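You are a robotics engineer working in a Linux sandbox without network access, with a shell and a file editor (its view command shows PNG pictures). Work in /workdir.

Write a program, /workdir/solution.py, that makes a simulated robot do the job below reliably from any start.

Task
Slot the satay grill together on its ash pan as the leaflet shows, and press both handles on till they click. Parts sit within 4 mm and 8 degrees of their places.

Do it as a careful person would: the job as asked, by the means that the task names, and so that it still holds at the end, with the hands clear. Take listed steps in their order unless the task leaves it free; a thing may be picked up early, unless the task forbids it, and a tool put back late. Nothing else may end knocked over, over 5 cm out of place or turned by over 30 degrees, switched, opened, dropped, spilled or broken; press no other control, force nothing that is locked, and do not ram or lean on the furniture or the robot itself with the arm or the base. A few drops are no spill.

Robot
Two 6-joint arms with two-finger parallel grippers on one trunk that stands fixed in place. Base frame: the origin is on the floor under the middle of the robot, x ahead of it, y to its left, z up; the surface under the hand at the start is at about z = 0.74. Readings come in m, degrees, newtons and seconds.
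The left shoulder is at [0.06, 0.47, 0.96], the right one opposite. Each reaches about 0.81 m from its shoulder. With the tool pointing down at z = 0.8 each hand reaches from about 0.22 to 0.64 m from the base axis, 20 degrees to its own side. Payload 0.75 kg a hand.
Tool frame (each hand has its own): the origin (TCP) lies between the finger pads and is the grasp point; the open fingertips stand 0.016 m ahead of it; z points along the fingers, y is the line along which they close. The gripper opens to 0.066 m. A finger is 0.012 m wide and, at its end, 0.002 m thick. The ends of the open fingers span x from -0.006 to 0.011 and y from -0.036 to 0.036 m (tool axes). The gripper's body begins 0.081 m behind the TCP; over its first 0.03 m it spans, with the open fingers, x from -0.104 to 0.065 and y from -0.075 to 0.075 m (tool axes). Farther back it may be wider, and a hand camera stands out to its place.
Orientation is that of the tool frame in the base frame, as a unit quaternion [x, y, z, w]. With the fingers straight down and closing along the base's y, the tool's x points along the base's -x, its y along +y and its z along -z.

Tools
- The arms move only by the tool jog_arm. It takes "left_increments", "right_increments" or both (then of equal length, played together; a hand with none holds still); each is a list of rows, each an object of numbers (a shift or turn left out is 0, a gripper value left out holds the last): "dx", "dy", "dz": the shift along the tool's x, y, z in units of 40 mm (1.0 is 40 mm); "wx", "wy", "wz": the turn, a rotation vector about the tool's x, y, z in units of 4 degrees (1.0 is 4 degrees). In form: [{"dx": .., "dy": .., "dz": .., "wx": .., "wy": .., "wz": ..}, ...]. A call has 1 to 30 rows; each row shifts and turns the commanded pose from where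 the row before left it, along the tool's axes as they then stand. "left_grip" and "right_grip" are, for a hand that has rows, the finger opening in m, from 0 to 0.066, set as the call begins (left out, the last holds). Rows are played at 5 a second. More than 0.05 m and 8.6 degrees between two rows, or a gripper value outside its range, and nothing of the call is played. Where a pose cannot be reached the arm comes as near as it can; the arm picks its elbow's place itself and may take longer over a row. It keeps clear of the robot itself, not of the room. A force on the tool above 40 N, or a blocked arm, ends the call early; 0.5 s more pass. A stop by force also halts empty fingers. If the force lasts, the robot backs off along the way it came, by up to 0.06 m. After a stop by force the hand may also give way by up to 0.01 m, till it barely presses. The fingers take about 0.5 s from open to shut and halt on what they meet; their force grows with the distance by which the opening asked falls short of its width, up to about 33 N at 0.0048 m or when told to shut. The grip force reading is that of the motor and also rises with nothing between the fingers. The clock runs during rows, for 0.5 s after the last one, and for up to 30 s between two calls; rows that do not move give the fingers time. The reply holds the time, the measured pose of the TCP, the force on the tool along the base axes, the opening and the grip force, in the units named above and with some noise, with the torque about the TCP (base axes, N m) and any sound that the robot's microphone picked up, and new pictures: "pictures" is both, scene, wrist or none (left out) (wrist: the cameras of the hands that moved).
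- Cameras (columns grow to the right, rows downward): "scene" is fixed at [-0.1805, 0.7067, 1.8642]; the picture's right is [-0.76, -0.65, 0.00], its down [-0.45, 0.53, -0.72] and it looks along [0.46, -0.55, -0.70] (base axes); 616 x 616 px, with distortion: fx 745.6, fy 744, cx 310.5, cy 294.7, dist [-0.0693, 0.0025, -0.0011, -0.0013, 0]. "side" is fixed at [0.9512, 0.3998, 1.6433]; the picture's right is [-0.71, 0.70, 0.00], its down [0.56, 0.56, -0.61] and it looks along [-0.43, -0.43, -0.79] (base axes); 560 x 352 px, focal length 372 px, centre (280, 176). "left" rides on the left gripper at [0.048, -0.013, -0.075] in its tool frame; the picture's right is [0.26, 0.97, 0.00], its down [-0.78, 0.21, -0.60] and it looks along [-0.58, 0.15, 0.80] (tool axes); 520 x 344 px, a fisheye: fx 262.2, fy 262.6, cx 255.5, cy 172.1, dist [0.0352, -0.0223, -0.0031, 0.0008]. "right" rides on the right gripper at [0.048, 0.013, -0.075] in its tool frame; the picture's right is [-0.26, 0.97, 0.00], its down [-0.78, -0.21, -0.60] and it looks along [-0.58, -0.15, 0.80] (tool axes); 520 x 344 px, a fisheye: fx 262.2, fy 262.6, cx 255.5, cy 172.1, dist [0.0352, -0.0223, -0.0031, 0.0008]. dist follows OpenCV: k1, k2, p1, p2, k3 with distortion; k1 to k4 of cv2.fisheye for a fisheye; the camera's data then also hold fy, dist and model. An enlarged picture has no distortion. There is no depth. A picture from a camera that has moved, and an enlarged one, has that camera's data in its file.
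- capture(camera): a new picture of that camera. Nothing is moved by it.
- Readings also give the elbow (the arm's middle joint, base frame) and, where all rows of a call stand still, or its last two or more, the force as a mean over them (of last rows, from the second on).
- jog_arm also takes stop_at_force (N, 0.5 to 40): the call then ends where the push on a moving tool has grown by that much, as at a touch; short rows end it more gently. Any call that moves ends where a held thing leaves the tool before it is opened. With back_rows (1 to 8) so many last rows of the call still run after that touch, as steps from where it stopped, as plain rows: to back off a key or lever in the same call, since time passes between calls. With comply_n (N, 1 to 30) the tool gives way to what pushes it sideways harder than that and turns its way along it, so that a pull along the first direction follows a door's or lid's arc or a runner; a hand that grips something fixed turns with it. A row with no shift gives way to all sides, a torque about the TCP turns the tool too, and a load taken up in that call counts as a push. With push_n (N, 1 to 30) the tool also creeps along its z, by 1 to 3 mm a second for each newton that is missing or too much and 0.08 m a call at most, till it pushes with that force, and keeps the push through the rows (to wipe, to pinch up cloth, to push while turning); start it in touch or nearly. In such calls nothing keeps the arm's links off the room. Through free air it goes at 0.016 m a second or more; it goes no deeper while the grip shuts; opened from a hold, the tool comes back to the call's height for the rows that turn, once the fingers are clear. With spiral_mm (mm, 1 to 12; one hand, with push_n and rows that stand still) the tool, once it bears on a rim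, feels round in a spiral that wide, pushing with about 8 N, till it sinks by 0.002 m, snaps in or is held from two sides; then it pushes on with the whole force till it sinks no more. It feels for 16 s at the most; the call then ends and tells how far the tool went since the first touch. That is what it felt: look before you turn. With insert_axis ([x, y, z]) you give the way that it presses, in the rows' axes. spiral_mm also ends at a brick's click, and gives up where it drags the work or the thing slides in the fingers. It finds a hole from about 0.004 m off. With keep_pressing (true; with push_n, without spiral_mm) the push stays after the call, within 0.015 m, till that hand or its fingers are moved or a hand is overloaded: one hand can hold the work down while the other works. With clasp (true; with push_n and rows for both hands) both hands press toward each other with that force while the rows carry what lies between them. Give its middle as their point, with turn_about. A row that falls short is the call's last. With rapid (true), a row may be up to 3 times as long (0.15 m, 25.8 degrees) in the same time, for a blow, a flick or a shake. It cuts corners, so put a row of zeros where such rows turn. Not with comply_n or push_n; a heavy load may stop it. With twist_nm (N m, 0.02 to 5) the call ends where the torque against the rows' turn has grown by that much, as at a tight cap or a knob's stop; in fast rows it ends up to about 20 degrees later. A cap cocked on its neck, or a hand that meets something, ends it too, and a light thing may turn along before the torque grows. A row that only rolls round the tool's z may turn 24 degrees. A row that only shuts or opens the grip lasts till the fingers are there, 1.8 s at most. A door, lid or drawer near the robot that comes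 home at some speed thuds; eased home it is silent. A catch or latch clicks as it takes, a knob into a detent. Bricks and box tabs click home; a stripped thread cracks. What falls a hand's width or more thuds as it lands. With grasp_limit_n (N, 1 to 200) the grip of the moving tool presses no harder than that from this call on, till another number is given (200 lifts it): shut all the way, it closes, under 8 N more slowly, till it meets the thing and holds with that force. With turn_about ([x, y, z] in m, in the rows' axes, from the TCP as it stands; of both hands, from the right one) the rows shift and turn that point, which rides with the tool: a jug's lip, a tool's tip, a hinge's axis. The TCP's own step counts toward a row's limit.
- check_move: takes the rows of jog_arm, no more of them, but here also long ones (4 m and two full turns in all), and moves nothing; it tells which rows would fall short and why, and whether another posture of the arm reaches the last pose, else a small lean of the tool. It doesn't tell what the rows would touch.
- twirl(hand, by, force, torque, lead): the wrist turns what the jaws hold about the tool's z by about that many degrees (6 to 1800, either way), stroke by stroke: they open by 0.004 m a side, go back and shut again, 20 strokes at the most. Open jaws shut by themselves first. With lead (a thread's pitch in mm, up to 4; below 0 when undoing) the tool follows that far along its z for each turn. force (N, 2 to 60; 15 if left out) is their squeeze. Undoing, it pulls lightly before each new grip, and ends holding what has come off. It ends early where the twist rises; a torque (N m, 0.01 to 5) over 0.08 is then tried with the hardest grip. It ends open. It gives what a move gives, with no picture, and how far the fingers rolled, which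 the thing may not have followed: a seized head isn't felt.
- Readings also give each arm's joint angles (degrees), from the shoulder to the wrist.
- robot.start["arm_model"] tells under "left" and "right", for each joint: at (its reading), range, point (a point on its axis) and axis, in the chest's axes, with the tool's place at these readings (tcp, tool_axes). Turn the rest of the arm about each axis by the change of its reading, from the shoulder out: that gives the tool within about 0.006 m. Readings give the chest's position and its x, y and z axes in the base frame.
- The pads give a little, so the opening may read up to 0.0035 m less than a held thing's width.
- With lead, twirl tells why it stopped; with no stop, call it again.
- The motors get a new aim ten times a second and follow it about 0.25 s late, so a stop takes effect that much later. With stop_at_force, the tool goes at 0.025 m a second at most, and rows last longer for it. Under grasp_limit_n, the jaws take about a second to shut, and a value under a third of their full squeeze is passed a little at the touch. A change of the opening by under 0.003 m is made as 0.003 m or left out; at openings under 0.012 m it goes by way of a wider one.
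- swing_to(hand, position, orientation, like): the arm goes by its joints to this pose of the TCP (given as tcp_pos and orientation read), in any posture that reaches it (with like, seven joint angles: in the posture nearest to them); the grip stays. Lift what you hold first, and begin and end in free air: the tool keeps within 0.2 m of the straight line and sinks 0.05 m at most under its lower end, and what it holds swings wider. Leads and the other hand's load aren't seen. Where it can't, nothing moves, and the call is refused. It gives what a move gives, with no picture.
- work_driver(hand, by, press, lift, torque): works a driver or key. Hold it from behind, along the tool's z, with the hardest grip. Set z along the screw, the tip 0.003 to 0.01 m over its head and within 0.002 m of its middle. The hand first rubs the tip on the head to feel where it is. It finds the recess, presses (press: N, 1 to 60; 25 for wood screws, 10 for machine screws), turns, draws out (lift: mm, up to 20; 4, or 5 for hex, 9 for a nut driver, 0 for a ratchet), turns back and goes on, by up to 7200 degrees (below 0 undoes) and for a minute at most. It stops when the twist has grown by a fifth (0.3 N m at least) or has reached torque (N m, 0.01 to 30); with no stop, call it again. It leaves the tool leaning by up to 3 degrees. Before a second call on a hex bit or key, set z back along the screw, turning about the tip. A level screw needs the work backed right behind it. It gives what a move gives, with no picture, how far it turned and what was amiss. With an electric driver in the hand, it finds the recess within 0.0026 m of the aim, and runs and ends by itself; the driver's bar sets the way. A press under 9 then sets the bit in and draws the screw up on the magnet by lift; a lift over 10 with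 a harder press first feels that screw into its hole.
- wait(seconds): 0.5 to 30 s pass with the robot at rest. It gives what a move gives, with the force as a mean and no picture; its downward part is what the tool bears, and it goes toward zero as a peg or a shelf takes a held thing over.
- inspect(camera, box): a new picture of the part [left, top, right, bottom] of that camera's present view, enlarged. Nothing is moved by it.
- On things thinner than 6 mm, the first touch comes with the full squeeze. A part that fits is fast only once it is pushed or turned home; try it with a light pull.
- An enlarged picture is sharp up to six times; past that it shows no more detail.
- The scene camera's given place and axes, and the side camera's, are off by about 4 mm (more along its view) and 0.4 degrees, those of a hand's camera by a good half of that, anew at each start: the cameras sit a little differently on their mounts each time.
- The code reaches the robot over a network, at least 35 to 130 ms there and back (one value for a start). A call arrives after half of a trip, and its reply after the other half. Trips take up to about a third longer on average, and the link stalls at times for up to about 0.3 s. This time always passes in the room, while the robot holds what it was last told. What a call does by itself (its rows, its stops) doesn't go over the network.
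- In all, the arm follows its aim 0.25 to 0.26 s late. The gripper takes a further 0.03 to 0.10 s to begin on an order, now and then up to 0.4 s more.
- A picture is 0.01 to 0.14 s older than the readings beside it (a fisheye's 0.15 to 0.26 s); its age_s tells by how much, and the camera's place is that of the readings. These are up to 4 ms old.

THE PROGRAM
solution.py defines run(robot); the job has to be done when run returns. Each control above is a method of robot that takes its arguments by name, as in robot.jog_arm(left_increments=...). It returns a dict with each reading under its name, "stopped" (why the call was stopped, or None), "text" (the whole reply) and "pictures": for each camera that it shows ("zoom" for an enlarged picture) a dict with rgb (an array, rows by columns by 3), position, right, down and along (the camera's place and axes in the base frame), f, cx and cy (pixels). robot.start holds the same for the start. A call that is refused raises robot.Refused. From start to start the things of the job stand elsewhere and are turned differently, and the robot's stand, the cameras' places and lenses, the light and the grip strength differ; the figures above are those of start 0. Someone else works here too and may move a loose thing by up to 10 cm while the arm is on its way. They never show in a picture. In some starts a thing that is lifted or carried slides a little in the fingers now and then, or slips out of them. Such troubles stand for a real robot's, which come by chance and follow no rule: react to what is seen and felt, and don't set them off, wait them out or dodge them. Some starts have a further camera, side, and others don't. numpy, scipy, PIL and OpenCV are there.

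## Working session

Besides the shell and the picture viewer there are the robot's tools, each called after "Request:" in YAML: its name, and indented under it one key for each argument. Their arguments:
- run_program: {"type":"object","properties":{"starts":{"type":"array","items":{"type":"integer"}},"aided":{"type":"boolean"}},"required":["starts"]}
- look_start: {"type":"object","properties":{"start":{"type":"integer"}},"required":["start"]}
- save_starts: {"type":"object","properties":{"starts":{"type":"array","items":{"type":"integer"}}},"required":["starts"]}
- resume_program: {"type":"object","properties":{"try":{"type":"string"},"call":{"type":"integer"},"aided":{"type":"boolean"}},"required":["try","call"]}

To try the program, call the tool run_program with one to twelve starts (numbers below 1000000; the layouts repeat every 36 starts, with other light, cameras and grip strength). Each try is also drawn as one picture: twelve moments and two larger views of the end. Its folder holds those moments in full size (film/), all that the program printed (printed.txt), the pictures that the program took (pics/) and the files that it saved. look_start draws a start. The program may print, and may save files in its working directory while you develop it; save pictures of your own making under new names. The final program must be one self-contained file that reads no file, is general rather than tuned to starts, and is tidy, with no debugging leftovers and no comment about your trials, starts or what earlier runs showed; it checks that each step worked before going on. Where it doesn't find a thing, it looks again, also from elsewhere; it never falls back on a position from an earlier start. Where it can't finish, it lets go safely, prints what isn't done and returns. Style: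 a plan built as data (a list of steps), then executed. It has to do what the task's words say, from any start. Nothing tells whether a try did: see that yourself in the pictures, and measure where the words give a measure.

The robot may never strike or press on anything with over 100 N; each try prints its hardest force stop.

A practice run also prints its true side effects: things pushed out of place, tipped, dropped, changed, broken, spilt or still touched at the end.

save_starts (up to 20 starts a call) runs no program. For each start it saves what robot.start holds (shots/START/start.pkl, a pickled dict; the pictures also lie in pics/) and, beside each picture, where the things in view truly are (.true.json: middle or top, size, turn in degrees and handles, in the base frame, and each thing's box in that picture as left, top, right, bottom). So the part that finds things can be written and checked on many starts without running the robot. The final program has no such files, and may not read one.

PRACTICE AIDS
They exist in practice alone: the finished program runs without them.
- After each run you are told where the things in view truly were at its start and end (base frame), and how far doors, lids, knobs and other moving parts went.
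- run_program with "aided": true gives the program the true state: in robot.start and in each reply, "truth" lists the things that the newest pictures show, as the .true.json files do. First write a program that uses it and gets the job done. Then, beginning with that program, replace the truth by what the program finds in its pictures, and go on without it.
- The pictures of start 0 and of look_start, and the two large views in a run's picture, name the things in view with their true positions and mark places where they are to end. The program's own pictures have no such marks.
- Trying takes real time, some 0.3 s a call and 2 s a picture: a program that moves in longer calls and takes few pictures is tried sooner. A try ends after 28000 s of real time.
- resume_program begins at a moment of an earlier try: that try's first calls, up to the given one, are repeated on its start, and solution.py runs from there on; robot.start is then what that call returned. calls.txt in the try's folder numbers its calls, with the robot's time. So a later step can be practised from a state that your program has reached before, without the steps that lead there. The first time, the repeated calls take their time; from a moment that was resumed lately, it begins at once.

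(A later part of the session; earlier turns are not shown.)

```bash
cd /workdir && cat src/50_cell.py src/78_descent.py src/75_stock.py
```

```text
# --------------------------------------------------------------------- the work place

def tool_pose(place, heading=0, lean=0, spin=0):
    """The tool pointing down, leant forward towards a heading, and spun about its own axis."""
    return pose(place, turn(Z, heading) @ turn(Y, 180 - lean) @ turn(Z, spin))


# Hand poses for the calibration: along the board, height, heading, lean, spin and opening.
SURVEY = [(0.25, 0.22, 0, 0, 0, 0.066), (0.22, 0.20, 45, 5, 45, 0.04), (0.14, 0.20, 85, 30, 100, 0.02),
          (0.05, 0.20, 50, 40, 150, 0.066), (0.08, 0.19, 0, 30, 70, 0.03), (0.06, 0.19, 30, 10, -10, 0.066)]
# Poses of a hand's camera that show the origin a little above the picture's middle, clear of the fingers.
VIEWPOINTS = np.array([tool_pose((0, 0, 0), heading, lean, spin) @ pose(-distance * Z) @ turned(X, -10)
                       for heading in range(0, 360, 20) for lean in (10, 28, 45, 62)
                       for spin in range(0, 360, 45) for distance in (0.21, 0.28, 0.36)])
FIXED_DOUBT, HAND_DOUBT = spread(0.7, 0.01), spread(1.5, 0.3)


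class Cell:
    """The robot, the things in front of it, and the means to look at them and to move among them."""

    def __init__(self, robot):
        self.robot = robot
        self.arms = [Arm(robot, name) for name in HANDS]
        self.cameras = {name: Frame(camera_pose(picture), doubt=spread(5, 0.4))
                        for name, picture in robot.start["pictures"].items() if name not in HANDS}
        self.fixed_cameras = list(self.cameras)
        self.cameras.update({arm.name: arm.camera for arm in self.arms})
        self.lenses = {name: View(robot.start["pictures"][name], frame) for name, frame in self.cameras.items()}
        self.board = Frame(pose((0.5, 0, BOARD_TOP)), shape=BOARD, kind="kitting board")
        self.pan = Frame(pose((*np.multiply(NEST, MM), 0)), self.board, PAN)
        self.table = Frame(pose(), self.board, TABLE, traced=False)
        self.furniture = [self.table] + [Frame(pose(), self.table, shape, traced=False) for shape in (WALL, KEEP_OUT)]
        self.leaflet = Frame(pose((0.19, 0, TABLE.high[2])), self.table, LEAFLET, traced=False)
        self.parts = [Frame(pose((x * MM, y * MM, 0), turn(Z, yaw)), self.board, SHAPES[kind], kind=kind)
                      for kind, x, y, yaw in RACKS]

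    def other(self, arm):
        return self.arms[1 - self.arms.index(arm)]

    def things(self):
        return [self.board, self.pan, self.leaflet] + self.furniture + self.parts

    def limbs(self):
        return [body for arm in self.arms for body in arm.gripper + arm.links]

    def bodies(self):
        return self.things() + self.limbs()

    # Pictures.

    def picture(self, camera):
        return View(self.robot.capture(camera=camera)["pictures"][camera], self.cameras[camera])

    def close_up(self, camera, centre, radius):
        """An enlarged picture of the ball around centre, cut from inside the camera's view."""
        lens = self.lenses[camera]
        half = lens.focal[0] * np.arctan(radius / np.linalg.norm(centre - lens.frame.pose[:3, 3]))
        half = np.clip(half, lens.size[0] / 12, lens.size[1] * (0.42 if lens.fisheye else 0.49))
        room = lens.size / 2 * (np.array([0.75, 0.9]) if lens.fisheye else 1) - half
        middle = np.clip(lens.project(centre), lens.size / 2 - room, lens.size / 2 + room)
        box = np.r_[middle - half, middle + half].astype(int).tolist()
        return View(self.robot.inspect(camera=camera, box=box)["pictures"]["zoom"], lens.frame)

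    def look(self, arms, centre, radius):
        """Pictures of the ball around centre from these hands and from the fixed cameras."""
        for arm in arms:
            if not arm.still:
                arm.rest()
        views = [self.picture(arm.name) if np.linalg.norm(arm.camera.pose[:3, 3] - centre) < 1.6 * radius or arm.held
                 else self.close_up(arm.name, centre, radius) for arm in arms]
        fixed = [self.close_up(name, centre, radius).frozen([], FIXED_DOUBT) for name in self.fixed_cameras]
        self.check_board(fixed)
        return views + fixed

    def check_board(self, views):
        """Follow the board if the fixed cameras show that it has been pushed."""
        before, scores = self.board.local, []
        for millimetres, degrees in ((0.7, 0.05), (8, 1)):
            self.board.local, self.board.doubt = before, level_doubt(before, millimetres, degrees, 0.01, 0.01)
            scores.append(fit(views, self.bodies(), [self.board], [self.board, self.pan]))
        self.board.local = before
        if scores[1] > 1.4 * scores[0] + 10:
            self.follow_board([before])

    def board_views(self, camera):
        return [self.close_up(camera, apply(self.board.pose, (0, y, 0.02)), 0.2) for y in (-0.28, 0, 0.28)]

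    def follow_board(self, guesses):
        """Measure by the fixed cameras where the board has slid to, starting from each of these poses."""
        views = [view.frozen([], FIXED_DOUBT) for name in self.fixed_cameras for view in self.board_views(name)]
        found = []
        for T in guesses:
            self.board.local, self.board.doubt = T, level_doubt(T, 6, 0.8, 0.01, 0.01)
            found.append((fit(views, self.bodies(), [self.board], [self.board, self.pan], guesses=60), self.board.local))
        self.board.local = max(found, key=lambda f: f[0])[1]
        log('BOARD AT', mmdeg(untwist(inverse(self.table.pose) @ self.board.pose)), [round(f[0]) for f in found])

    def measure(self, views, arms, doubts):
        """Fit these hands, and the things whose doubts are given, to fresh views."""
        lenses = [view.frame for view in views if view.frame.parent is None]
        doubts = {**doubts, **{arm.hand: arm.doubt() for arm in arms}, **{frame: FIXED_DOUBT for frame in lenses}}
        for frame, doubt in doubts.items():
            frame.doubt = doubt
        for arm in arms:
            arm.hand.local = arm.modelled(arm.joints, arm.errors)
        fit(views, self.bodies(), list(doubts), guesses=24, rounds=4)
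        for arm, view in zip(arms, views):
            if arm.trim is None and view.match > 0.6 and view.seen > 40:
                arm.calibrate()
            arm.believe_sighting()

    # Calibration.

    def find_board(self):
        """Find the board in the fixed cameras, then set those cameras right by it."""
        views, found = [self.picture(name) for name in self.fixed_cameras], []
        for x, y, yaw in itertools.product(np.arange(0.40, 0.65, 0.04), np.arange(-0.18, 0.16, 0.04), (0,)):
            self.board.local, self.board.doubt = pose((x, y, BOARD_TOP), turn(Z, yaw)), spread((15, 15, 1), (0.2, 0.2, 2))
            found.append((fit(views[:1], self.bodies(), [self.board], guesses=4), self.board.local))
        best = max(found, key=lambda f: f[0])[1]
        self.board.local = pose((*best[:2, 3], BOARD_TOP), turn(Z, np.arctan2(best[1, 0], best[0, 0]) / DEG))
        for name, view in zip(self.fixed_cameras, views):
            view.frame.doubt = spread(10, 0.6)
            fit([view], self.bodies(), [view.frame], self.things(), guesses=30)
        if views[0].match < 0.4:
            raise Trouble("the kitting board is not in sight")
        for name, view in zip(self.fixed_cameras, views):
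            closer = self.board_views(name)
            view.frame.doubt = spread(4, 0.2)
            fit(closer, self.bodies(), [view.frame], self.things())
            log('fixed camera', name, [(round(v.seen), round(v.match, 2)) for v in [view] + closer])
        self.table.attach(None)
        self.find_leaflet(views)

    def find_leaflet(self, views):
        """Find where the leaflet stands behind the board, so as to keep clear of it."""
        others, found = [body for body in self.bodies() if body is not self.leaflet], []
        for x, y in itertools.product((0.2, 0.25), np.arange(-0.16, 0.17, 0.04)):
            trial = Frame(pose((x, y, TABLE.high[2])), self.table, LEAFLET, spread((20, 20, 2), (0.2, 0.5, 6)))
            found.append((fit(views, others + [trial], [trial]), trial.local))
        self.leaflet.local = max(found, key=lambda f: f[0])[1]
        log('leaflet', mmdeg(untwist(self.leaflet.local)))

    def calibrate(self, arm):
        """Learn the camera's seat from the fingers, and the arm's errors from views of the board."""
        shots = []
        for y, height, heading, lean, spin, opening in SURVEY:
            place = apply(self.board.pose, (-0.08, arm.side * y, height))
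            tries = (tool_pose(place + share * (arm.shoulder - place) * (1, 1, 0), -arm.side * heading, lean, -arm.side * spin)
                     for share in np.arange(0, 0.5, 0.02))
            self.travel(arm, arm.joints_for(next(T for T in tries if arm.stretch(T) < 0.57)), grip=opening)
            shots.append((arm.joints, arm.opening, self.picture(arm.name)))
        arm.camera.doubt = spread(2, 0.25)
        for q, opening, view in shots * 2:
            arm.posture(q, opening)
            arm.camera.doubt = arm.camera.doubt + spread(0.1, 0.005)
            fit([view], arm.gripper, [arm.camera])
        log('mount', arm.name, arm.camera.local[:3, 3] / MM, [round(v.match, 2) for _, _, v in shots])

        def sight(shot):
            arm.joints, opening, view = shot
            arm.posture(arm.joints, opening)
            arm.hand.doubt = arm.doubt() + spread(1.5, 0.3)
            return fit([view], self.bodies(), [arm.hand], self.things(), guesses=60, rounds=5)

        for shot in sorted(shots, key=sight, reverse=True):
            sight(shot)
            log('  sight', round(shot[2].seen), round(shot[2].match, 2), mmdeg(untwist(inverse(arm.modelled(arm.joints, arm.errors)) @ arm.hand.local)))
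            if shot[2].match > 0.55:
                arm.calibrate()
        arm.read(arm.reply)
        log('errors', arm.errors[:6], mmdeg(arm.errors[6:12]), mmdeg(arm.errors[12:]))
        if len(arm.sightings) < 3:
            raise Trouble(f"the {arm.name} hand's camera does not make out the board")

    # Moving among the things.

    def room(self, arm, q, opening=None, ignore=(), enough=0.03):
        """The clearance that the arm and its load would have at these joint angles."""
        other = self.other(arm)
        movers = arm.gripper + arm.links + ([arm.held] if arm.held else [])
        arm.posture(q, arm.opening if opening is None else opening)
        least = clearance([b for b in movers if b not in ignore],
                          [b for b in self.things() + other.gripper + other.links if b not in movers and b not in ignore], enough)
        arm.posture(arm.joints, arm.opening)
        return least

    def route(self, arm, goal):
        """Rows of joint angles that lead to the goal clear of everything, or None."""
        ends = [(arm.chain(q)[-1], self.room(arm, q)) for q in (arm.joints, goal)]
        if ends[1][1] < 0:
            return None

        def clear(q, margin):
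            T = arm.chain(q)[-1]
            needed = min([margin] + [room - MM + 0.1 * max(gap(T, end)[0] - 0.03, 0) for end, room in ends])
            return self.room(arm, q, enough=margin + MM) >= needed

        @functools.cache
        def leg(a, b, margin):
            a, b = np.array(a), np.array(b)
            marks = [arm.chain(a + (b - a) * share)[-1] for share in np.linspace(0, 1, 7)]
            rows = 6 * max(max(np.divide(gap(A, B), (0.042, 7.5))) for A, B in zip(marks, marks[1:]))
            path = [a + (b - a) * share for share in eased(rows)] if rows > 1e-6 else []
            return path if all(clear(q, margin) and clear((q + last) / 2, margin) for q, last in zip(path, [a] + path)) else None

        def lifts(q):
            """These joint angles, and others that raise the hand more and more, by the shoulder or straight up."""
            swung = [q + np.array([0, -1, 0, 0, 0.3, 0]) * angle for angle in (7, 15, 28)]
            risen = [arm.solve(shifted(arm.chain(q)[-1], height * Z)) for height in (0.05, 0.11, 0.18)]
            return [tuple(q)] + [tuple(np.clip(r, *JOINT_RANGE.T)) for pair in zip(swung, risen) for r in pair]

        outs, ins = lifts(arm.joints), lifts(goal)
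        pairs = sorted(itertools.product(range(len(outs)), repeat=2), key=sum)
        for margin, via, (i, j) in itertools.product((0.025, 0.012), ([], [(*RESTING[:5], goal[5])]), pairs):
            stations = [outs[0], outs[i], *via, ins[j], ins[0]]
            legs = [(a, b, margin) for a, b in zip(stations, stations[1:])]
            if all(leg(*part) is not None for part in legs[-1:] + legs):
                return [q for part in legs for q in leg(*part)] or [goal]
        return None

    def travel(self, arm, goal, **options):
        """Go to joint angles through free air; the other arm makes way if it has to."""
        path, other = self.route(arm, goal), self.other(arm)
        if path is None and np.abs(other.joints - RESTING)[:3].max() > 5:
            other.follow(self.route(other, np.r_[RESTING[:5], other.joints[5]]) or [other.joints])
            path = self.route(arm, goal)
        if path is None:
            raise Trouble(f"the {arm.name} arm finds no free way")
        arm.trim = None
        if arm.follow(path, **options):
            raise Trouble(f"the {arm.name} arm is held up")
        log('travel', arm.name, len(path), 'err', arm.joints - goal)

    def withdraw(self):
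        """Bring the empty hands out of the way."""
        for arm in self.arms:
            if not arm.held and np.abs(arm.joints - RESTING)[:5].max() > 5:
                self.travel(arm, np.r_[RESTING[:5], arm.joints[5]])

    def glide(self, arm, goal, pace=0.012, within=1.2 * MM, point=(0, 0, 0), tries=4, **options):
        """Move straight through free air till a point that rides with the tool is where it should be."""
        for k in range(tries):
            stopped = arm.follow(arm.line(goal, pace), **options)
            miss = gap(arm.hand.pose @ pose(point), goal @ pose(point))
            if miss[0] < within and miss[1] < 600 * within:
                break
        log('glide', arm.name, k + 1, 'miss %.2f mm %.2f deg' % (miss[0] / MM, miss[1]), stopped or '')

    def aim_camera(self, arm, points, dislike, postures=()):
        """Bring an arm's camera to where it sees these points, from a direction that is little disliked.

        The arm keeps clear of the given postures of the other one. Tells whether it found such a place.
        """
        other, centre = self.other(arm), (points.min(0) + points.max(0)) / 2
        eyes = np.concatenate([pose(centre) @ VIEWPOINTS, [arm.camera.pose]])
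        tools, offsets = eyes @ inverse(arm.camera.local), eyes[:, :3, 3] - centre
        joints = arm.joints_for(tools)
        costs = (arm.strain(tools) + 8 * np.linalg.norm(offsets, axis=1) + dislike(unit(offsets))
                 + np.sqrt(np.abs(joints - arm.joints).max(1) / 150))
        best, choice, free = np.inf, None, 0
        for k in np.argsort(costs)[:300]:
            if costs[k] >= best or free > 30:
                break
            rooms = []
            for q in [*postures, other.joints]:
                other.posture(q, other.opening)
                rooms.append(self.room(arm, joints[k], WIDE_OPEN) if min(rooms, default=1) >= 0.03 else 0)
            if min(rooms) >= 0.03:
                arm.posture(joints[k], WIDE_OPEN)
                cost, free = costs[k] + 6 * (1 - visible(self.lenses[arm.name], self.bodies(), points).mean()), free + 1
                arm.posture(arm.joints, arm.opening)
                if cost < best:
                    best, choice = cost, k
        log('aim', arm.name, best, free, offsets[choice] if choice is not None else None)
        if choice is not None and (choice < len(VIEWPOINTS) or arm.opening < WIDE_OPEN - 4 * MM):
            self.travel(arm, joints[choice])
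            if arm.opening < WIDE_OPEN - 4 * MM:
                arm.rest(2, grip=WIDE_OPEN)
        return choice is not None


# ----------------------------------------------------------------------- letting down

class Descent:
    """Lets the part in a hand down between its guides. Heights are in millimetres above the goal."""

    def __init__(self, arm, goal, entry, inward=0 * Y):
        self.arm, self.part, self.goal, self.entry, self.inward = arm, arm.held, goal, entry, inward
        self.bias = np.zeros(6)

    def height(self):
        return (self.part.pose - self.goal)[2, 3] / MM

    def station(self, height):
        return shifted(self.goal, (height * Z + np.interp(height, *zip(*self.entry.swerve)) * self.inward) * MM)

    def tool(self, height, x=0, y=0):
        return self.station(height) @ twist(self.bias + np.r_[x, y, 0, 0, 0, 0] * MM) @ inverse(self.part.local)

    def line_up(self):
        """Bring the part right over its guides. Each try comes from above, so that no joint sticks."""
        arm, height = self.arm, self.entry.height + 5
        for attempt in range(5):
            above = self.tool(height + 7)
            path = arm.line(above, 0.007) + arm.line(self.tool(height), 0.004, above)
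            arm.follow(path, free=attempt == 0)
            miss = untwist(inverse(self.station(height)) @ self.part.pose)
            log('  line', mmdeg(miss))
            if np.hypot(miss[0], abs(miss[1]) + abs(miss[5]) * self.part.shape.high[0]) < 1.5 * MM and abs(miss[2]) < 3.5 * MM:
                return
            self.bias -= miss * (0.7, 0.7, 0.4, 0.5, 0.5, 0.7) * (attempt > 0)

    def caught(self, height):
        log('  down', round(height), mmdeg(untwist(inverse(self.goal) @ self.part.pose)), self.arm.reply[self.arm.name + '_force'])
        return self.height() > max(height, 0) + 2.2

    def wiggle(self, height, size):
        phases = np.linspace(0, 4 * np.pi, 27)[1:]
        loops = np.c_[np.cos(phases), np.sin(phases)] * np.minimum(1.6 * np.sin(phases / 4), 1)[:, None]
        self.arm.follow([self.arm.joints_for(self.tool(height - size, *xy)) for xy in loops * self.entry.wiggle * size], free=False)

    def lower(self, floor):
        """Go down to a height, and wiggle the part where it catches. Tells whether it got there."""
        for height in [h for h in self.entry.checks if floor + 2 < h < self.height()] + [floor]:
            if self.arm.follow(self.arm.line(self.tool(height), 0.004), free=False):
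                return False
            sizes = [1.5, 1]
            while self.caught(height):
                if not sizes:
                    return False
                self.wiggle(height, sizes.pop())
        return True


# -------------------------------------------------------------------------- the stock

# Middles of the patches of the table that are searched for parts: first the right half, then all of it.
RIGHT_HALF = [(-0.1, -0.21), (0.08, -0.21), (0.08, -0.38), (-0.1, -0.38)]
WHOLE_TABLE = [(x, y) for y in (-0.48, -0.3, -0.1, 0.1, 0.3, 0.42) for x in (-0.13, 0.13)]
PATCH = np.array([(x, y, 0.01) for x in np.linspace(-0.1, 0.1, 5) for y in np.linspace(-0.1, 0.1, 5)])


class Stock:
    """Keeps track of the parts that lie about."""

    def __init__(self, cell, fitted):
        self.cell, self.fitted = cell, fitted

    def loose(self, kind=None):
        taken = [*self.fitted.values(), *(arm.held for arm in self.cell.arms)]
        return [part for part in self.cell.parts if part not in taken and kind in (None, part.kind)]

    def missing(self):
        return KIT - Counter(part.kind for part in self.cell.parts)

    def peer(self, points, dislike):
        """A lasting view of some points from the nearer free hand."""
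        cell = self.cell
        arm = min(cell.arms, key=lambda arm: (arm.held is not None, np.linalg.norm(arm.shoulder - points.mean(0))))
        cell.aim_camera(arm, points, dislike)
        arm.rest()
        view = cell.picture(arm.name)
        cell.measure([view], [arm], {})
        return view.frozen(cell.limbs(), HAND_DOUBT)

    def search(self, patches):
        """Look these patches over, forget the parts that are gone from there, and find those that are missing."""
        cell = self.cell
        centres = apply(cell.board.pose, np.c_[patches, np.zeros(len(patches))])
        views = [self.peer(centre + PATCH, lambda d: 4 * (1 - d[:, 2])) for centre in centres]
        cell.withdraw()
        views += [cell.close_up(name, centre, 0.16).frozen(cell.limbs(), FIXED_DOUBT)
                  for centre in centres for name in cell.fixed_cameras]
        for part in self.loose():
            before, part.doubt = part.local, level_doubt(part.pose, 1.5, 1)
            fit(views, cell.things(), [part], [part])
            if part.seen > 10 and part.match < 0.35:
                log('forget', part.kind, part.pose[:3, 3] / MM, part.seen, part.match)
                cell.parts.remove(part)
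            part.local = before
        low = np.maximum(centres.min(0) - (0.15, 0.15, 0.012), cell.table.pose[:3, 3] + TABLE.low - 0.02)
        for kind in ("grate", "side plate", "end plate", "dividing plate", "handle", "bar"):
            if self.missing()[kind]:
                hunt = Hunt(kind, views, cell.things(), low, centres.max(0) + (0.19, 0.16, 0.05))
                for _ in range(self.missing()[kind] + 3):
                    part = hunt.next() if self.missing()[kind] else None
                    if part:
                        part.attach(cell.board)
                        cell.parts.append(part)
                        if kind == "handle":
                            self.find_slot(part, views)
        snap('stock', views[:4], cell.things())

    def find_slot(self, handle, views):
        """Roll a handle's model till its slot is where the real one is; look at its sides if need be."""
        cell, odds = self.cell, []
        for T in sorted((handle.shape.spun(handle.pose, roll) for roll in ROLLS), key=lambda T: T[2, 2]):
            shades = np.array([slot_shade(view, cell.things(), T) for view in views])
            fitting = abs(T[:3, 2] @ handle.pose[:3, 2]) > 0.7
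            if np.isnan(shades).all() and fitting and T[2, 2] < 0.7:
                wish = unit(Z - T[:3, 2])
                view = self.peer(apply(T, np.outer((-15, 0, 15), X * MM)), lambda d: 8 * (1 - d @ wish))
                shades = np.array([slot_shade(view, cell.things(), T)])
            log('slot', T[2, 2], fitting, shades)
            odds.append((2 * np.sign((shades > 0.12).sum() - (shades < 0.06).sum()) + fitting + 0.5 * T[2, 2], T))
            if odds[-1][0] > 2:
                break
        handle.pose = max(odds, key=lambda entry: entry[0])[1]

    def complete(self, near=None):
        """Find the parts that are not known: round a point if one is given, and farther afield while any lack."""
        rounds = [RIGHT_HALF, WHOLE_TABLE]
        if near is not None:
            x, y, _ = apply(inverse(self.cell.board.pose), near)
            rounds[0] = [(x - 0.05, y - 0.04), (x + 0.05, y), (x - 0.03, y + 0.05)]
        for patches in rounds:
            if self.missing():
                self.search(patches)
```

```bash
cd /workdir && cat src/60_grips.py src/70_plan.py
```

```text
# ------------------------------------------------------------------------------ grips

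Grips = namedtuple("Grips", "poses widths costs")
# The gripper as balls in the tool's x-z plane: x, z and radius.
BALLS = np.array([(3, 9, 9), (0, -15, 17), (0, -48, 30), (0, -95, 42), (48, -90, 30), (-72, -114, 42),
                  (0, -160, 40), (0, -205, 48)]) * MM


def face_grips(shape, points):
    """Grips on a plate's faces at these points, from every side on which its edge is near."""
    for (x, z), lean in itertools.product(points, range(-180, 180, 10)):
        T = tool_pose((x * MM, 0, z * MM), 0, lean)
        tip, behind = shape.outside(apply(T, np.outer((13, -42), Z * MM))).min(1)
        if tip < 0.1 * MM and behind > 2.5 * MM:
            yield T, 3, 0


def tip_grips(points, leans, heading, width, cost=0.0):
    """Grips that bring the lower corner of the fingertips to the height of these points."""
    for (x, z), lean in itertools.product(points, leans):
        height = z + FINGER_HALF_WIDTH * abs(np.sin(lean * DEG))
        yield tool_pose((x * MM, 0, height * MM), heading, lean) @ pose(-FINGERTIP * Z), width, cost


def rolled_grips(shape, roll):
    """Grips from above on a block that lies rolled over."""
    _, width, height = np.abs(roll[:3, :3] @ (shape.high - shape.low))
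    lying = pose(height / 2 * Z) @ roll @ pose(-shape.middle)
    for T, *rest in tip_grips(mirrored((0, 4), (21, 4)), range(-48, 49, 12), 0, width / MM):
        yield inverse(lying) @ T, *rest


def hooks(shape):
    """Poses of the shut fingers that reach over a lying part and end a little way behind its upper edge."""
    top = min(shape.high[2] / MM, 25)
    for half, heading, lean in itertools.product(HALF_TURNS, (55, 90, 125), range(0, 57, 8)):
        place = np.array([0, shape.high[1] / MM + 10 + lean / 7, top - 5.5 + FINGER_HALF_WIDTH * np.sin(lean * DEG)])
        yield half @ tool_pose(place * MM, heading, lean) @ pose(-FINGERTIP * Z), 0, abs(heading - 90) / 35


def collect(weight, *lists):
    """Each grip with the hand either way round. It costs the more, the harder the part's weight turns it."""
    rows = [(T @ flip @ pose(-FINGERTIP * X), width * MM, cost)
            for T, width, cost in itertools.chain(*lists) for flip in HALF_TURNS]
    poses, widths, costs = map(np.array, zip(*rows))
    offsets = (poses @ pose(12 * MM * Z + FINGERTIP * X))[:, 0, 3]
    return Grips(poses, widths, costs + (offsets / 0.06) ** 2 + (offsets * weight / 0.085) ** 4)


def mirrored(*points):
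    return sorted({(s * x, z) for x, z in points for s in SIGNS})


GRIPS = {kind: collect(WEIGHTS[kind], *lists) for kind, lists in {
    "end plate": [face_grips(SHAPES["end plate"], mirrored((0, 93), (9, 93), (31, 64), (52, 28), (0, 11)))],
    "dividing plate": [face_grips(SHAPES["dividing plate"], mirrored((0, 52), (15, 52), (31, 52), (52, 28), (0, 11)))],
    "side plate": [face_grips(SHAPES["side plate"], mirrored((0, 55), (18, 57), (27, 56), (36, 55), (45, 56), (54, 57)))],
    "grate": [tip_grips(mirrored(point), range(-45, 46, 3), 0, 4, cost)
              for point, cost in (((0, 29), 0), ((0, 34), 1.5), ((8, 34), 4))]
    + [tip_grips([(0, z)], range(-45, 46, 3), 90, 28, cost) for z, cost in ((29, 1), (34, 2))],
    "bar": [tip_grips(mirrored((0, 1.4), (14, 1.4), (28, 1.4), (48, 1.4)), range(-56, 57, 8), 0, 8)],
    "handle": [tip_grips([(0, 6)], range(-48, 49, 6), 0, 22), tip_grips(mirrored((13, 6)), range(-48, 49, 12), 0, 22, 3)]
    + [rolled_grips(SHAPES["handle"], roll) for roll in ROLLS[1:]],
}.items()}
PRESSES = collect(0, tip_grips([(0, SHAPES["handle"].high[2] / MM)], range(-48, 49, 6), 0, 0))
HOOKS = {kind: collect(0, hooks(SHAPES[kind])) for kind in ("grate", "bar", "handle")}
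# The outer end plate's rack, by which the board can be held once it is empty.
RACK = np.array([*RACKS[2][1:3], 0]) * MM
RACK_GRIPS = collect(0, [(shifted(T, RACK), *rest) for T, *rest in tip_grips([(15, 2.5)], (10, 16), 0, 20)])


def way_out(tools):
    """The direction nearest to straight up in which open fingers come off a part."""
    across = tools[..., :3, 1]
    return unit(Z - across * across[..., 2:] - 0.05 * tools[..., :3, 2] * np.abs(across[..., 2:]))


def crowding(first, second):
    """For each pair out of two stacks of grips on one part, how much the two hands are in each other's way."""
    a, b = (np.einsum("nij,bj->nbi", poses[:, :3], np.c_[np.insert(BALLS[:, :2], 1, 0, 1), np.ones(len(BALLS))])
            for poses in (first, second))
    room = np.min([cdist(a[:, i], b[:, j]) - BALLS[i, 2] - BALLS[j, 2]
                   for i, j in itertools.product(range(len(BALLS)), repeat=2)], 0)
    return np.where(room > 6 * MM, (12 * MM / np.maximum(room, MM)) ** 2, np.inf)


Hold = namedtuple("Hold", "arm part where grip width opening")


class Holds:
    """What it costs one arm to hold a part at each of some poses (rows) by each of some grips (columns).

    At first only the arm's reach is counted. Whether the hand has room is checked on demand.
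    """

    def __init__(self, cell, arm, part, grips, places, surcharges, rises):
        self.cell, self.arm, self.part, self.grips, self.places = cell, arm, part, grips, np.array(places)
        tools = (self.places[:, None] @ grips.poses).reshape(-1, 4, 4)
        raised = tools.copy()
        raised[:, :3, 3] += way_out(tools) * np.repeat(np.broadcast_to(rises, len(places)), len(grips.poses))[:, None]
        lowest = (tools[:, 2, [0, 2]] @ BALLS[:, :2].T - BALLS[:, 2])[:, 3:].min(1) + tools[:, 2, 3] - BOARD_TOP
        costs = np.maximum(arm.strain(tools), arm.strain(raised)) + 1.5 * (1 + tools[:, 2, 2])
        costs += np.where(lowest > 0, np.maximum(1 - lowest / 0.06, 0) * 2, np.inf)
        self.costs = costs.reshape(len(places), -1) + np.reshape(surcharges, (-1, 1)) + grips.costs / 2
        self.openings = {}

    def confirm(self, row, column):
        """Tells whether this cost already takes the room into account; from now on it does."""
        if (row, column) in self.openings:
            return True
        cell, arm, place, width = self.cell, self.arm, self.places[row], self.grips.widths[column]
        q = arm.joints_for(place @ self.grips.poses[column])
        bulk = [body for body in arm.gripper + arm.links if body not in arm.tips]
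        gone = [self.part] + cell.other(arm).gripper + cell.other(arm).links
        self.openings[row, column], surcharge = None, np.inf
        room = min(cell.room(arm, q, min(width + 14 * MM, WIDE_OPEN), gone + arm.tips, 15 * MM), clearance(
            [Frame(self.grips.poses[column], shape=PALM)], [Frame(pose(), shape=self.part.shape)]))
        if room > 1.5 * MM:
            for play, least, price in ((28, 0.7, 0), (21, 0.7, 0.1), (14, 0.7, 0.4), (9, 0.7, 1.2), (5, 0.5, 4), (4, -2, 12)):
                opening = min(width + play * MM, WIDE_OPEN)
                if cell.room(arm, q, opening + play * MM / 4, gone + bulk, 2 * MM) > least * MM:
                    self.openings[row, column], surcharge = opening, price + (8 * MM / room) ** 2
                    break
        self.costs[row, column] += surcharge
        return False

    def best(self, column):
        return self, self.costs[:, column].argmin(), column

    def hold(self, row, column):
        return Hold(self.arm, self.part, self.places[row], self.grips.poses[column], self.grips.widths[column],
                    self.openings[row, column])


class InHand:
    """The hold that an arm already has on a part, as a table with one entry that costs nothing."""

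    def __init__(self, arm):
        self.arm, self.costs = arm, np.zeros((1, 1))
        self.grips = Grips(inverse(arm.held.local)[None], np.array([arm.held_width]), np.zeros(1))

    def confirm(self, row, column):
        return True

    def best(self, column):
        return self, 0, column


# Poses of a part's middle, from the board's, at which one hand may pass it to the other.
MEETINGS = np.array([pose((x, y, z), turn(Z, yaw) @ turn(X, tilt) @ turn(Y, roll))
                     for x, y, z in ((-0.12, 0, 0.15), (-0.12, 0.08, 0.15), (-0.11, 0.04, 0.23))
                     for yaw in range(0, 360, 20) for tilt in (0, -30, 30) for roll in range(-180, 180, 20)])


class Meetings:
    """What it costs to pass a part from each grip of one arm (rows) to each grip of the other (columns).

    At first only the room for the two hands is counted. A place to meet is sought on demand.
    """

    def __init__(self, cell, part, source, seat):
        self.cell, self.part, self.tables, self.arm = cell, part, (source, seat), seat.arm
        self.places = cell.board.pose @ MEETINGS @ pose(-part.shape.middle)
        self.costs, self.found, self.strains = crowding(source.grips.poses, seat.grips.poses), {}, {}

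    def strain(self, table, column):
        if (table, column) not in self.strains:
            tools = self.places @ table.grips.poses[column]
            self.strains[table, column] = table.arm.strain(tools) + np.maximum(0.5 + tools[:, 2, 2], 0) ** 2
        return self.strains[table, column]

    def confirm(self, row, column):
        if (row, column) in self.found:
            return True
        source, seat = self.tables
        giver, taker = source.arm, seat.arm
        strains = self.strain(source, row) + self.strain(seat, column) + 0.05 * (1 - self.places[:, 2, 2])
        self.found[row, column], surcharge = None, np.inf
        for k in np.argsort(strains)[:8]:
            giver.posture(giver.joints_for(self.places[k] @ source.grips.poses[row]), 0.025)
            things = [thing for thing in self.cell.things() if thing is not self.part]
            free = (clearance(giver.gripper + giver.links + [Frame(self.places[k], shape=self.part.shape)], things) > 0.02
                    and self.cell.room(taker, taker.joints_for(self.places[k] @ seat.grips.poses[column]), 0.025,
                                       [self.part], 7 * MM) > 6 * MM)
            giver.posture(giver.joints, giver.opening)
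            if free:
                self.found[row, column], surcharge = self.places[k], strains[k]
                break
        self.costs[row, column] += surcharge
        return False

    def hold(self, row, column):
        grips = self.tables[1].grips
        return Hold(self.arm, self.part, self.found[row, column], grips.poses[column], grips.widths[column],
                    min(grips.widths[column] + 0.022, WIDE_OPEN))


# Ways to get a part from its source to its seat. Each gives its least cost and the holds along it.

def directly(source, seat):
    costs = source.costs.min(0) + seat.costs.min(0)
    return costs.min(), [source.best(costs.argmin()), seat.best(costs.argmin())]


def hand_to_hand(source, meetings, seat):
    costs = source.costs.min(0)[:, None] + meetings.costs + seat.costs.min(0)
    first, second = np.unravel_index(costs.argmin(), costs.shape)
    return costs.min() + 2.5, [source.best(first), (meetings, first, second), seat.best(second)]


def by_the_board(source, down, up, seat):
    there, onward = source.costs.min(0) + down.costs, up.costs + seat.costs.min(0)
    costs = there.min(1) + onward.min(1)
    spot = costs.argmin()
    first, second = there[spot].argmin(), onward[spot].argmin()
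    return costs.min() + 2.5, [source.best(first), (down, spot, first), (up, spot, second), seat.best(second)]


def cheapest(ways):
    """The holds along the cheapest of these ways, each given as a function and its arguments."""
    queue = [(0, k) for k in range(len(ways))]
    while queue and queue[0][0] < 80:
        _, k = heapq.heappop(queue)
        cost, entries = ways[k][0](*ways[k][1:])
        entries_by_effort = sorted(entries[::-1], key=lambda entry: isinstance(entry[0], Meetings))
        if cost < 80 and (not queue or cost <= queue[0][0]) and all(t.confirm(*at) for t, *at in entries_by_effort):
            if entries[0][0] is not entries[1][0]: log('way', ways[k][0].__name__, round(cost, 1), describe(entries))
            return [table.hold(*at) for table, *at in entries if not isinstance(table, InHand)]
        heapq.heappush(queue, (cost, k))
    return None


# ---------------------------------------------------------------------------- the plan

# A step puts one part at its place on the pan (millimetres, and degrees about the upright),
# into or onto its supports, which are earlier steps.
Step = namedtuple("Step", "name kind place yaw supports")
SIDE_FOOT = PAN_FLOOR + SLOT_FLOOR - SIDE_SLOT
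TAB_TOP = PAN_FLOOR + SHAPES["end plate"].high[2] / MM
CROSS_PLATES = ("right end plate", "left end plate", "dividing plate")
SIDE_PLATES = ("far side plate", "near side plate")

PLAN = [
    Step("right end plate", "end plate", (0, -CHANNEL_Y, PAN_FLOOR), 0, ()),
    Step("left end plate", "end plate", (0, CHANNEL_Y, PAN_FLOOR), 0, ()),
    Step("dividing plate", "dividing plate", (0, 0, PAN_FLOOR), 0, ()),
    Step("far side plate", "side plate", (SLOT_X, 0, SIDE_FOOT), 90, CROSS_PLATES),
    Step("near side plate", "side plate", (-SLOT_X, 0, SIDE_FOOT), 90, CROSS_PLATES),
    Step("right grate", "grate", (0, -CHANNEL_Y / 2, PAN_FLOOR), 90, SIDE_PLATES),
    Step("left grate", "grate", (0, CHANNEL_Y / 2, PAN_FLOOR), 90, SIDE_PLATES),
    Step("middle bar", "bar", (0, 0, SIDE_FOOT + NOTCH_FLOOR), 0, SIDE_PLATES),
    Step("inner left bar", "bar", (0, BAR_PITCH, SIDE_FOOT + NOTCH_FLOOR), 0, SIDE_PLATES),
    Step("outer left bar", "bar", (0, 2 * BAR_PITCH, SIDE_FOOT + NOTCH_FLOOR), 0, SIDE_PLATES),
    Step("inner right bar", "bar", (0, -BAR_PITCH, SIDE_FOOT + NOTCH_FLOOR), 0, SIDE_PLATES),
    Step("outer right bar", "bar", (0, -2 * BAR_PITCH, SIDE_FOOT + NOTCH_FLOOR), 0, SIDE_PLATES),
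    Step("right handle", "handle", (0, -CHANNEL_Y, TAB_TOP - HANDLE_SLOT), 0, ("right end plate",)),
    Step("left handle", "handle", (0, CHANNEL_Y, TAB_TOP - HANDLE_SLOT), 0, ("left end plate",)),
]
STEPS = {step.name: step for step in PLAN}
KIT = Counter(step.kind for step in PLAN)

# How each kind goes in, by heights above its place: where it first meets its guides, where to check
# that it has not caught on an edge, how far to wiggle it if it has, where to look at it again, and
# how far it swerves towards the pan's middle, so as to pass one guide after the other.
Entry = namedtuple("Entry", "height checks wiggle looks swerve", defaults=((), ((0, 0),)))
ENTRIES = {"end plate": Entry(14, (4,), (0, 2.2)),
           "dividing plate": Entry(14, (4,), (0, 2.2)),
           "side plate": Entry(60, (53, 40, 28, 14), (1.5, 1.5)),
           "grate": Entry(84, (78, 69, 66, 55, 34, 16), (2.2, 2.2), (55,), ((36, 0), (50, -2), (66, -2), (69, 4))),
           "bar": Entry(5, (), (0, 2)),
           "handle": Entry(HANDLE_SLOT, (11,), (0.8, 6), (5,))}
ONTO_THE_BOARD = Entry(0, (8,), (0, 0))

# Where the arm is too short to set a part right down, it may let it slide the last bit between
# its guides. These are the choices: lean, height above the place, and cost.
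RELEASES = {kind: [(0, 0, 0)] for kind in KIT}
RELEASES["side plate"] += [(s * lean, lift, cost) for s in SIGNS
                           for lean, lift, cost in ((3, 12, 4), (6, 22, 7), (9, 25, 10), (12, 27, 16))]
RELEASES["grate"] += [(0, lift, 1 + lift / 4) for lift in (6, 12, 20, 30, 40)]
# A board that stands farther off than this is swung nearer, by no more than this at its
# middle. It turns about a point at its right end.
FARTHEST_BOARD, LONGEST_DRAW, BOARD_PIVOT = 0.525, 0.036, np.array([0, -0.445, 0])
# Spots on the board where one hand may lay a part down for the other, or for another grip.
SPOTS = [(-112, y) for y in range(-200, 121, 40)] + [(x, y) for x in (-40, 40) for y in (-190, -260)]


def leant(degrees, height):
    """A plate leant about a line at this height above its lower edge."""
    return pose(height * MM * Z) @ turned(X, degrees) @ pose(-height * MM * Z)


def unrolled(part):
    """The pose of a bar, rolled about its length till its top looks up."""
    T = part.pose
    return part.shape.spun(T, turned(X, -np.arctan2(T[2, 1], T[2, 2]) / DEG))


def free_spots(cell, part):
    """Poses in which a part can be laid on the board, clear of all else."""
    others = [thing for thing in cell.parts + [cell.pan] if thing is not part]
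    for (x, y), yaw in itertools.product(SPOTS, range(0, 180, 15)):
        T = pose((x * MM, y * MM, 0), turn(Z, yaw))
        ghost = Frame(shifted(T, 4 * MM * Z), cell.board, part.shape)
        if (apply(T, 0.8 * part.shape.box)[:, 0].min() > BOARD.low[0]
                and clearance([ghost], others, 13 * MM) > 12 * MM and clearance([ghost], [cell.board], 4 * MM) > 3.5 * MM):
            yield from (cell.board.pose @ T @ half for half in HALF_TURNS)


def sources(cell, part):
    """The tables of holds by which the arms can take a part where it is."""
    for arm in cell.arms:
        if arm.held is part:
            return [InHand(arm)]
    places, costs = [unrolled(part) if part.kind == "bar" else part.pose], [0]
    if part.kind == "side plate":
        leans = np.arange(-3, 4, 1.5)
        upright = part.pose @ leant(-np.arctan2(part.pose[2, 1], part.pose[2, 2]) / DEG, 10)
        places, costs = [upright @ leant(lean, 10) for lean in leans], np.abs(leans / 2.5) ** 3
    return [Holds(cell, arm, part, GRIPS[part.kind], places, costs, 0.04) for arm in cell.arms]


def endings(kind, seat):
    """The poses in which a part may be let go over a seat, each with its cost and the way down to it."""
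    return [(seat @ pose(lift * MM * Z) @ leant(lean, SIDE_SLOT + 4) @ half, cost, (ENTRIES[kind].height - lift + 10) * MM)
            for lean, lift, cost in RELEASES[kind] for half in HALF_TURNS]


def easiest(cell, parts):
    """The one of these parts that is easiest to pick up, or None."""
    holds = cheapest([(directly, source, source) for part in parts for source in sources(cell, part)])
    return holds and holds[0].part


def choose_way(cell, part, options):
    """The holds by which a part is best brought to one of these endings, or None."""
    starts, grips, ways = [source for source in sources(cell, part) if source.costs.min() < 80], GRIPS[part.kind], []
    if not starts or not options:
        return None
    seats = {arm: Holds(cell, arm, part, grips, *zip(*options)) for arm in cell.arms}
    spots = [] if "plate" in part.kind else list(free_spots(cell, part))
    ups = {arm: Holds(cell, arm, part, grips, spots, 0, 0.04) for arm in cell.arms if spots}
    for source in starts:
        arm, other, held = source.arm, cell.other(source.arm), isinstance(source, InHand)
        ways.append((directly, source, Holds(cell, arm, part, source.grips, *zip(*options)) if held else seats[arm]))
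        ways.append((hand_to_hand, source, Meetings(cell, part, source, seats[other]), seats[other]))
        if spots:
            down = Holds(cell, arm, part, source.grips, spots, 0, 0.04) if held else ups[arm]
            ways += [(by_the_board, source, down, ups[taker], seats[taker]) for taker in cell.arms]
    return cheapest(ways)
```

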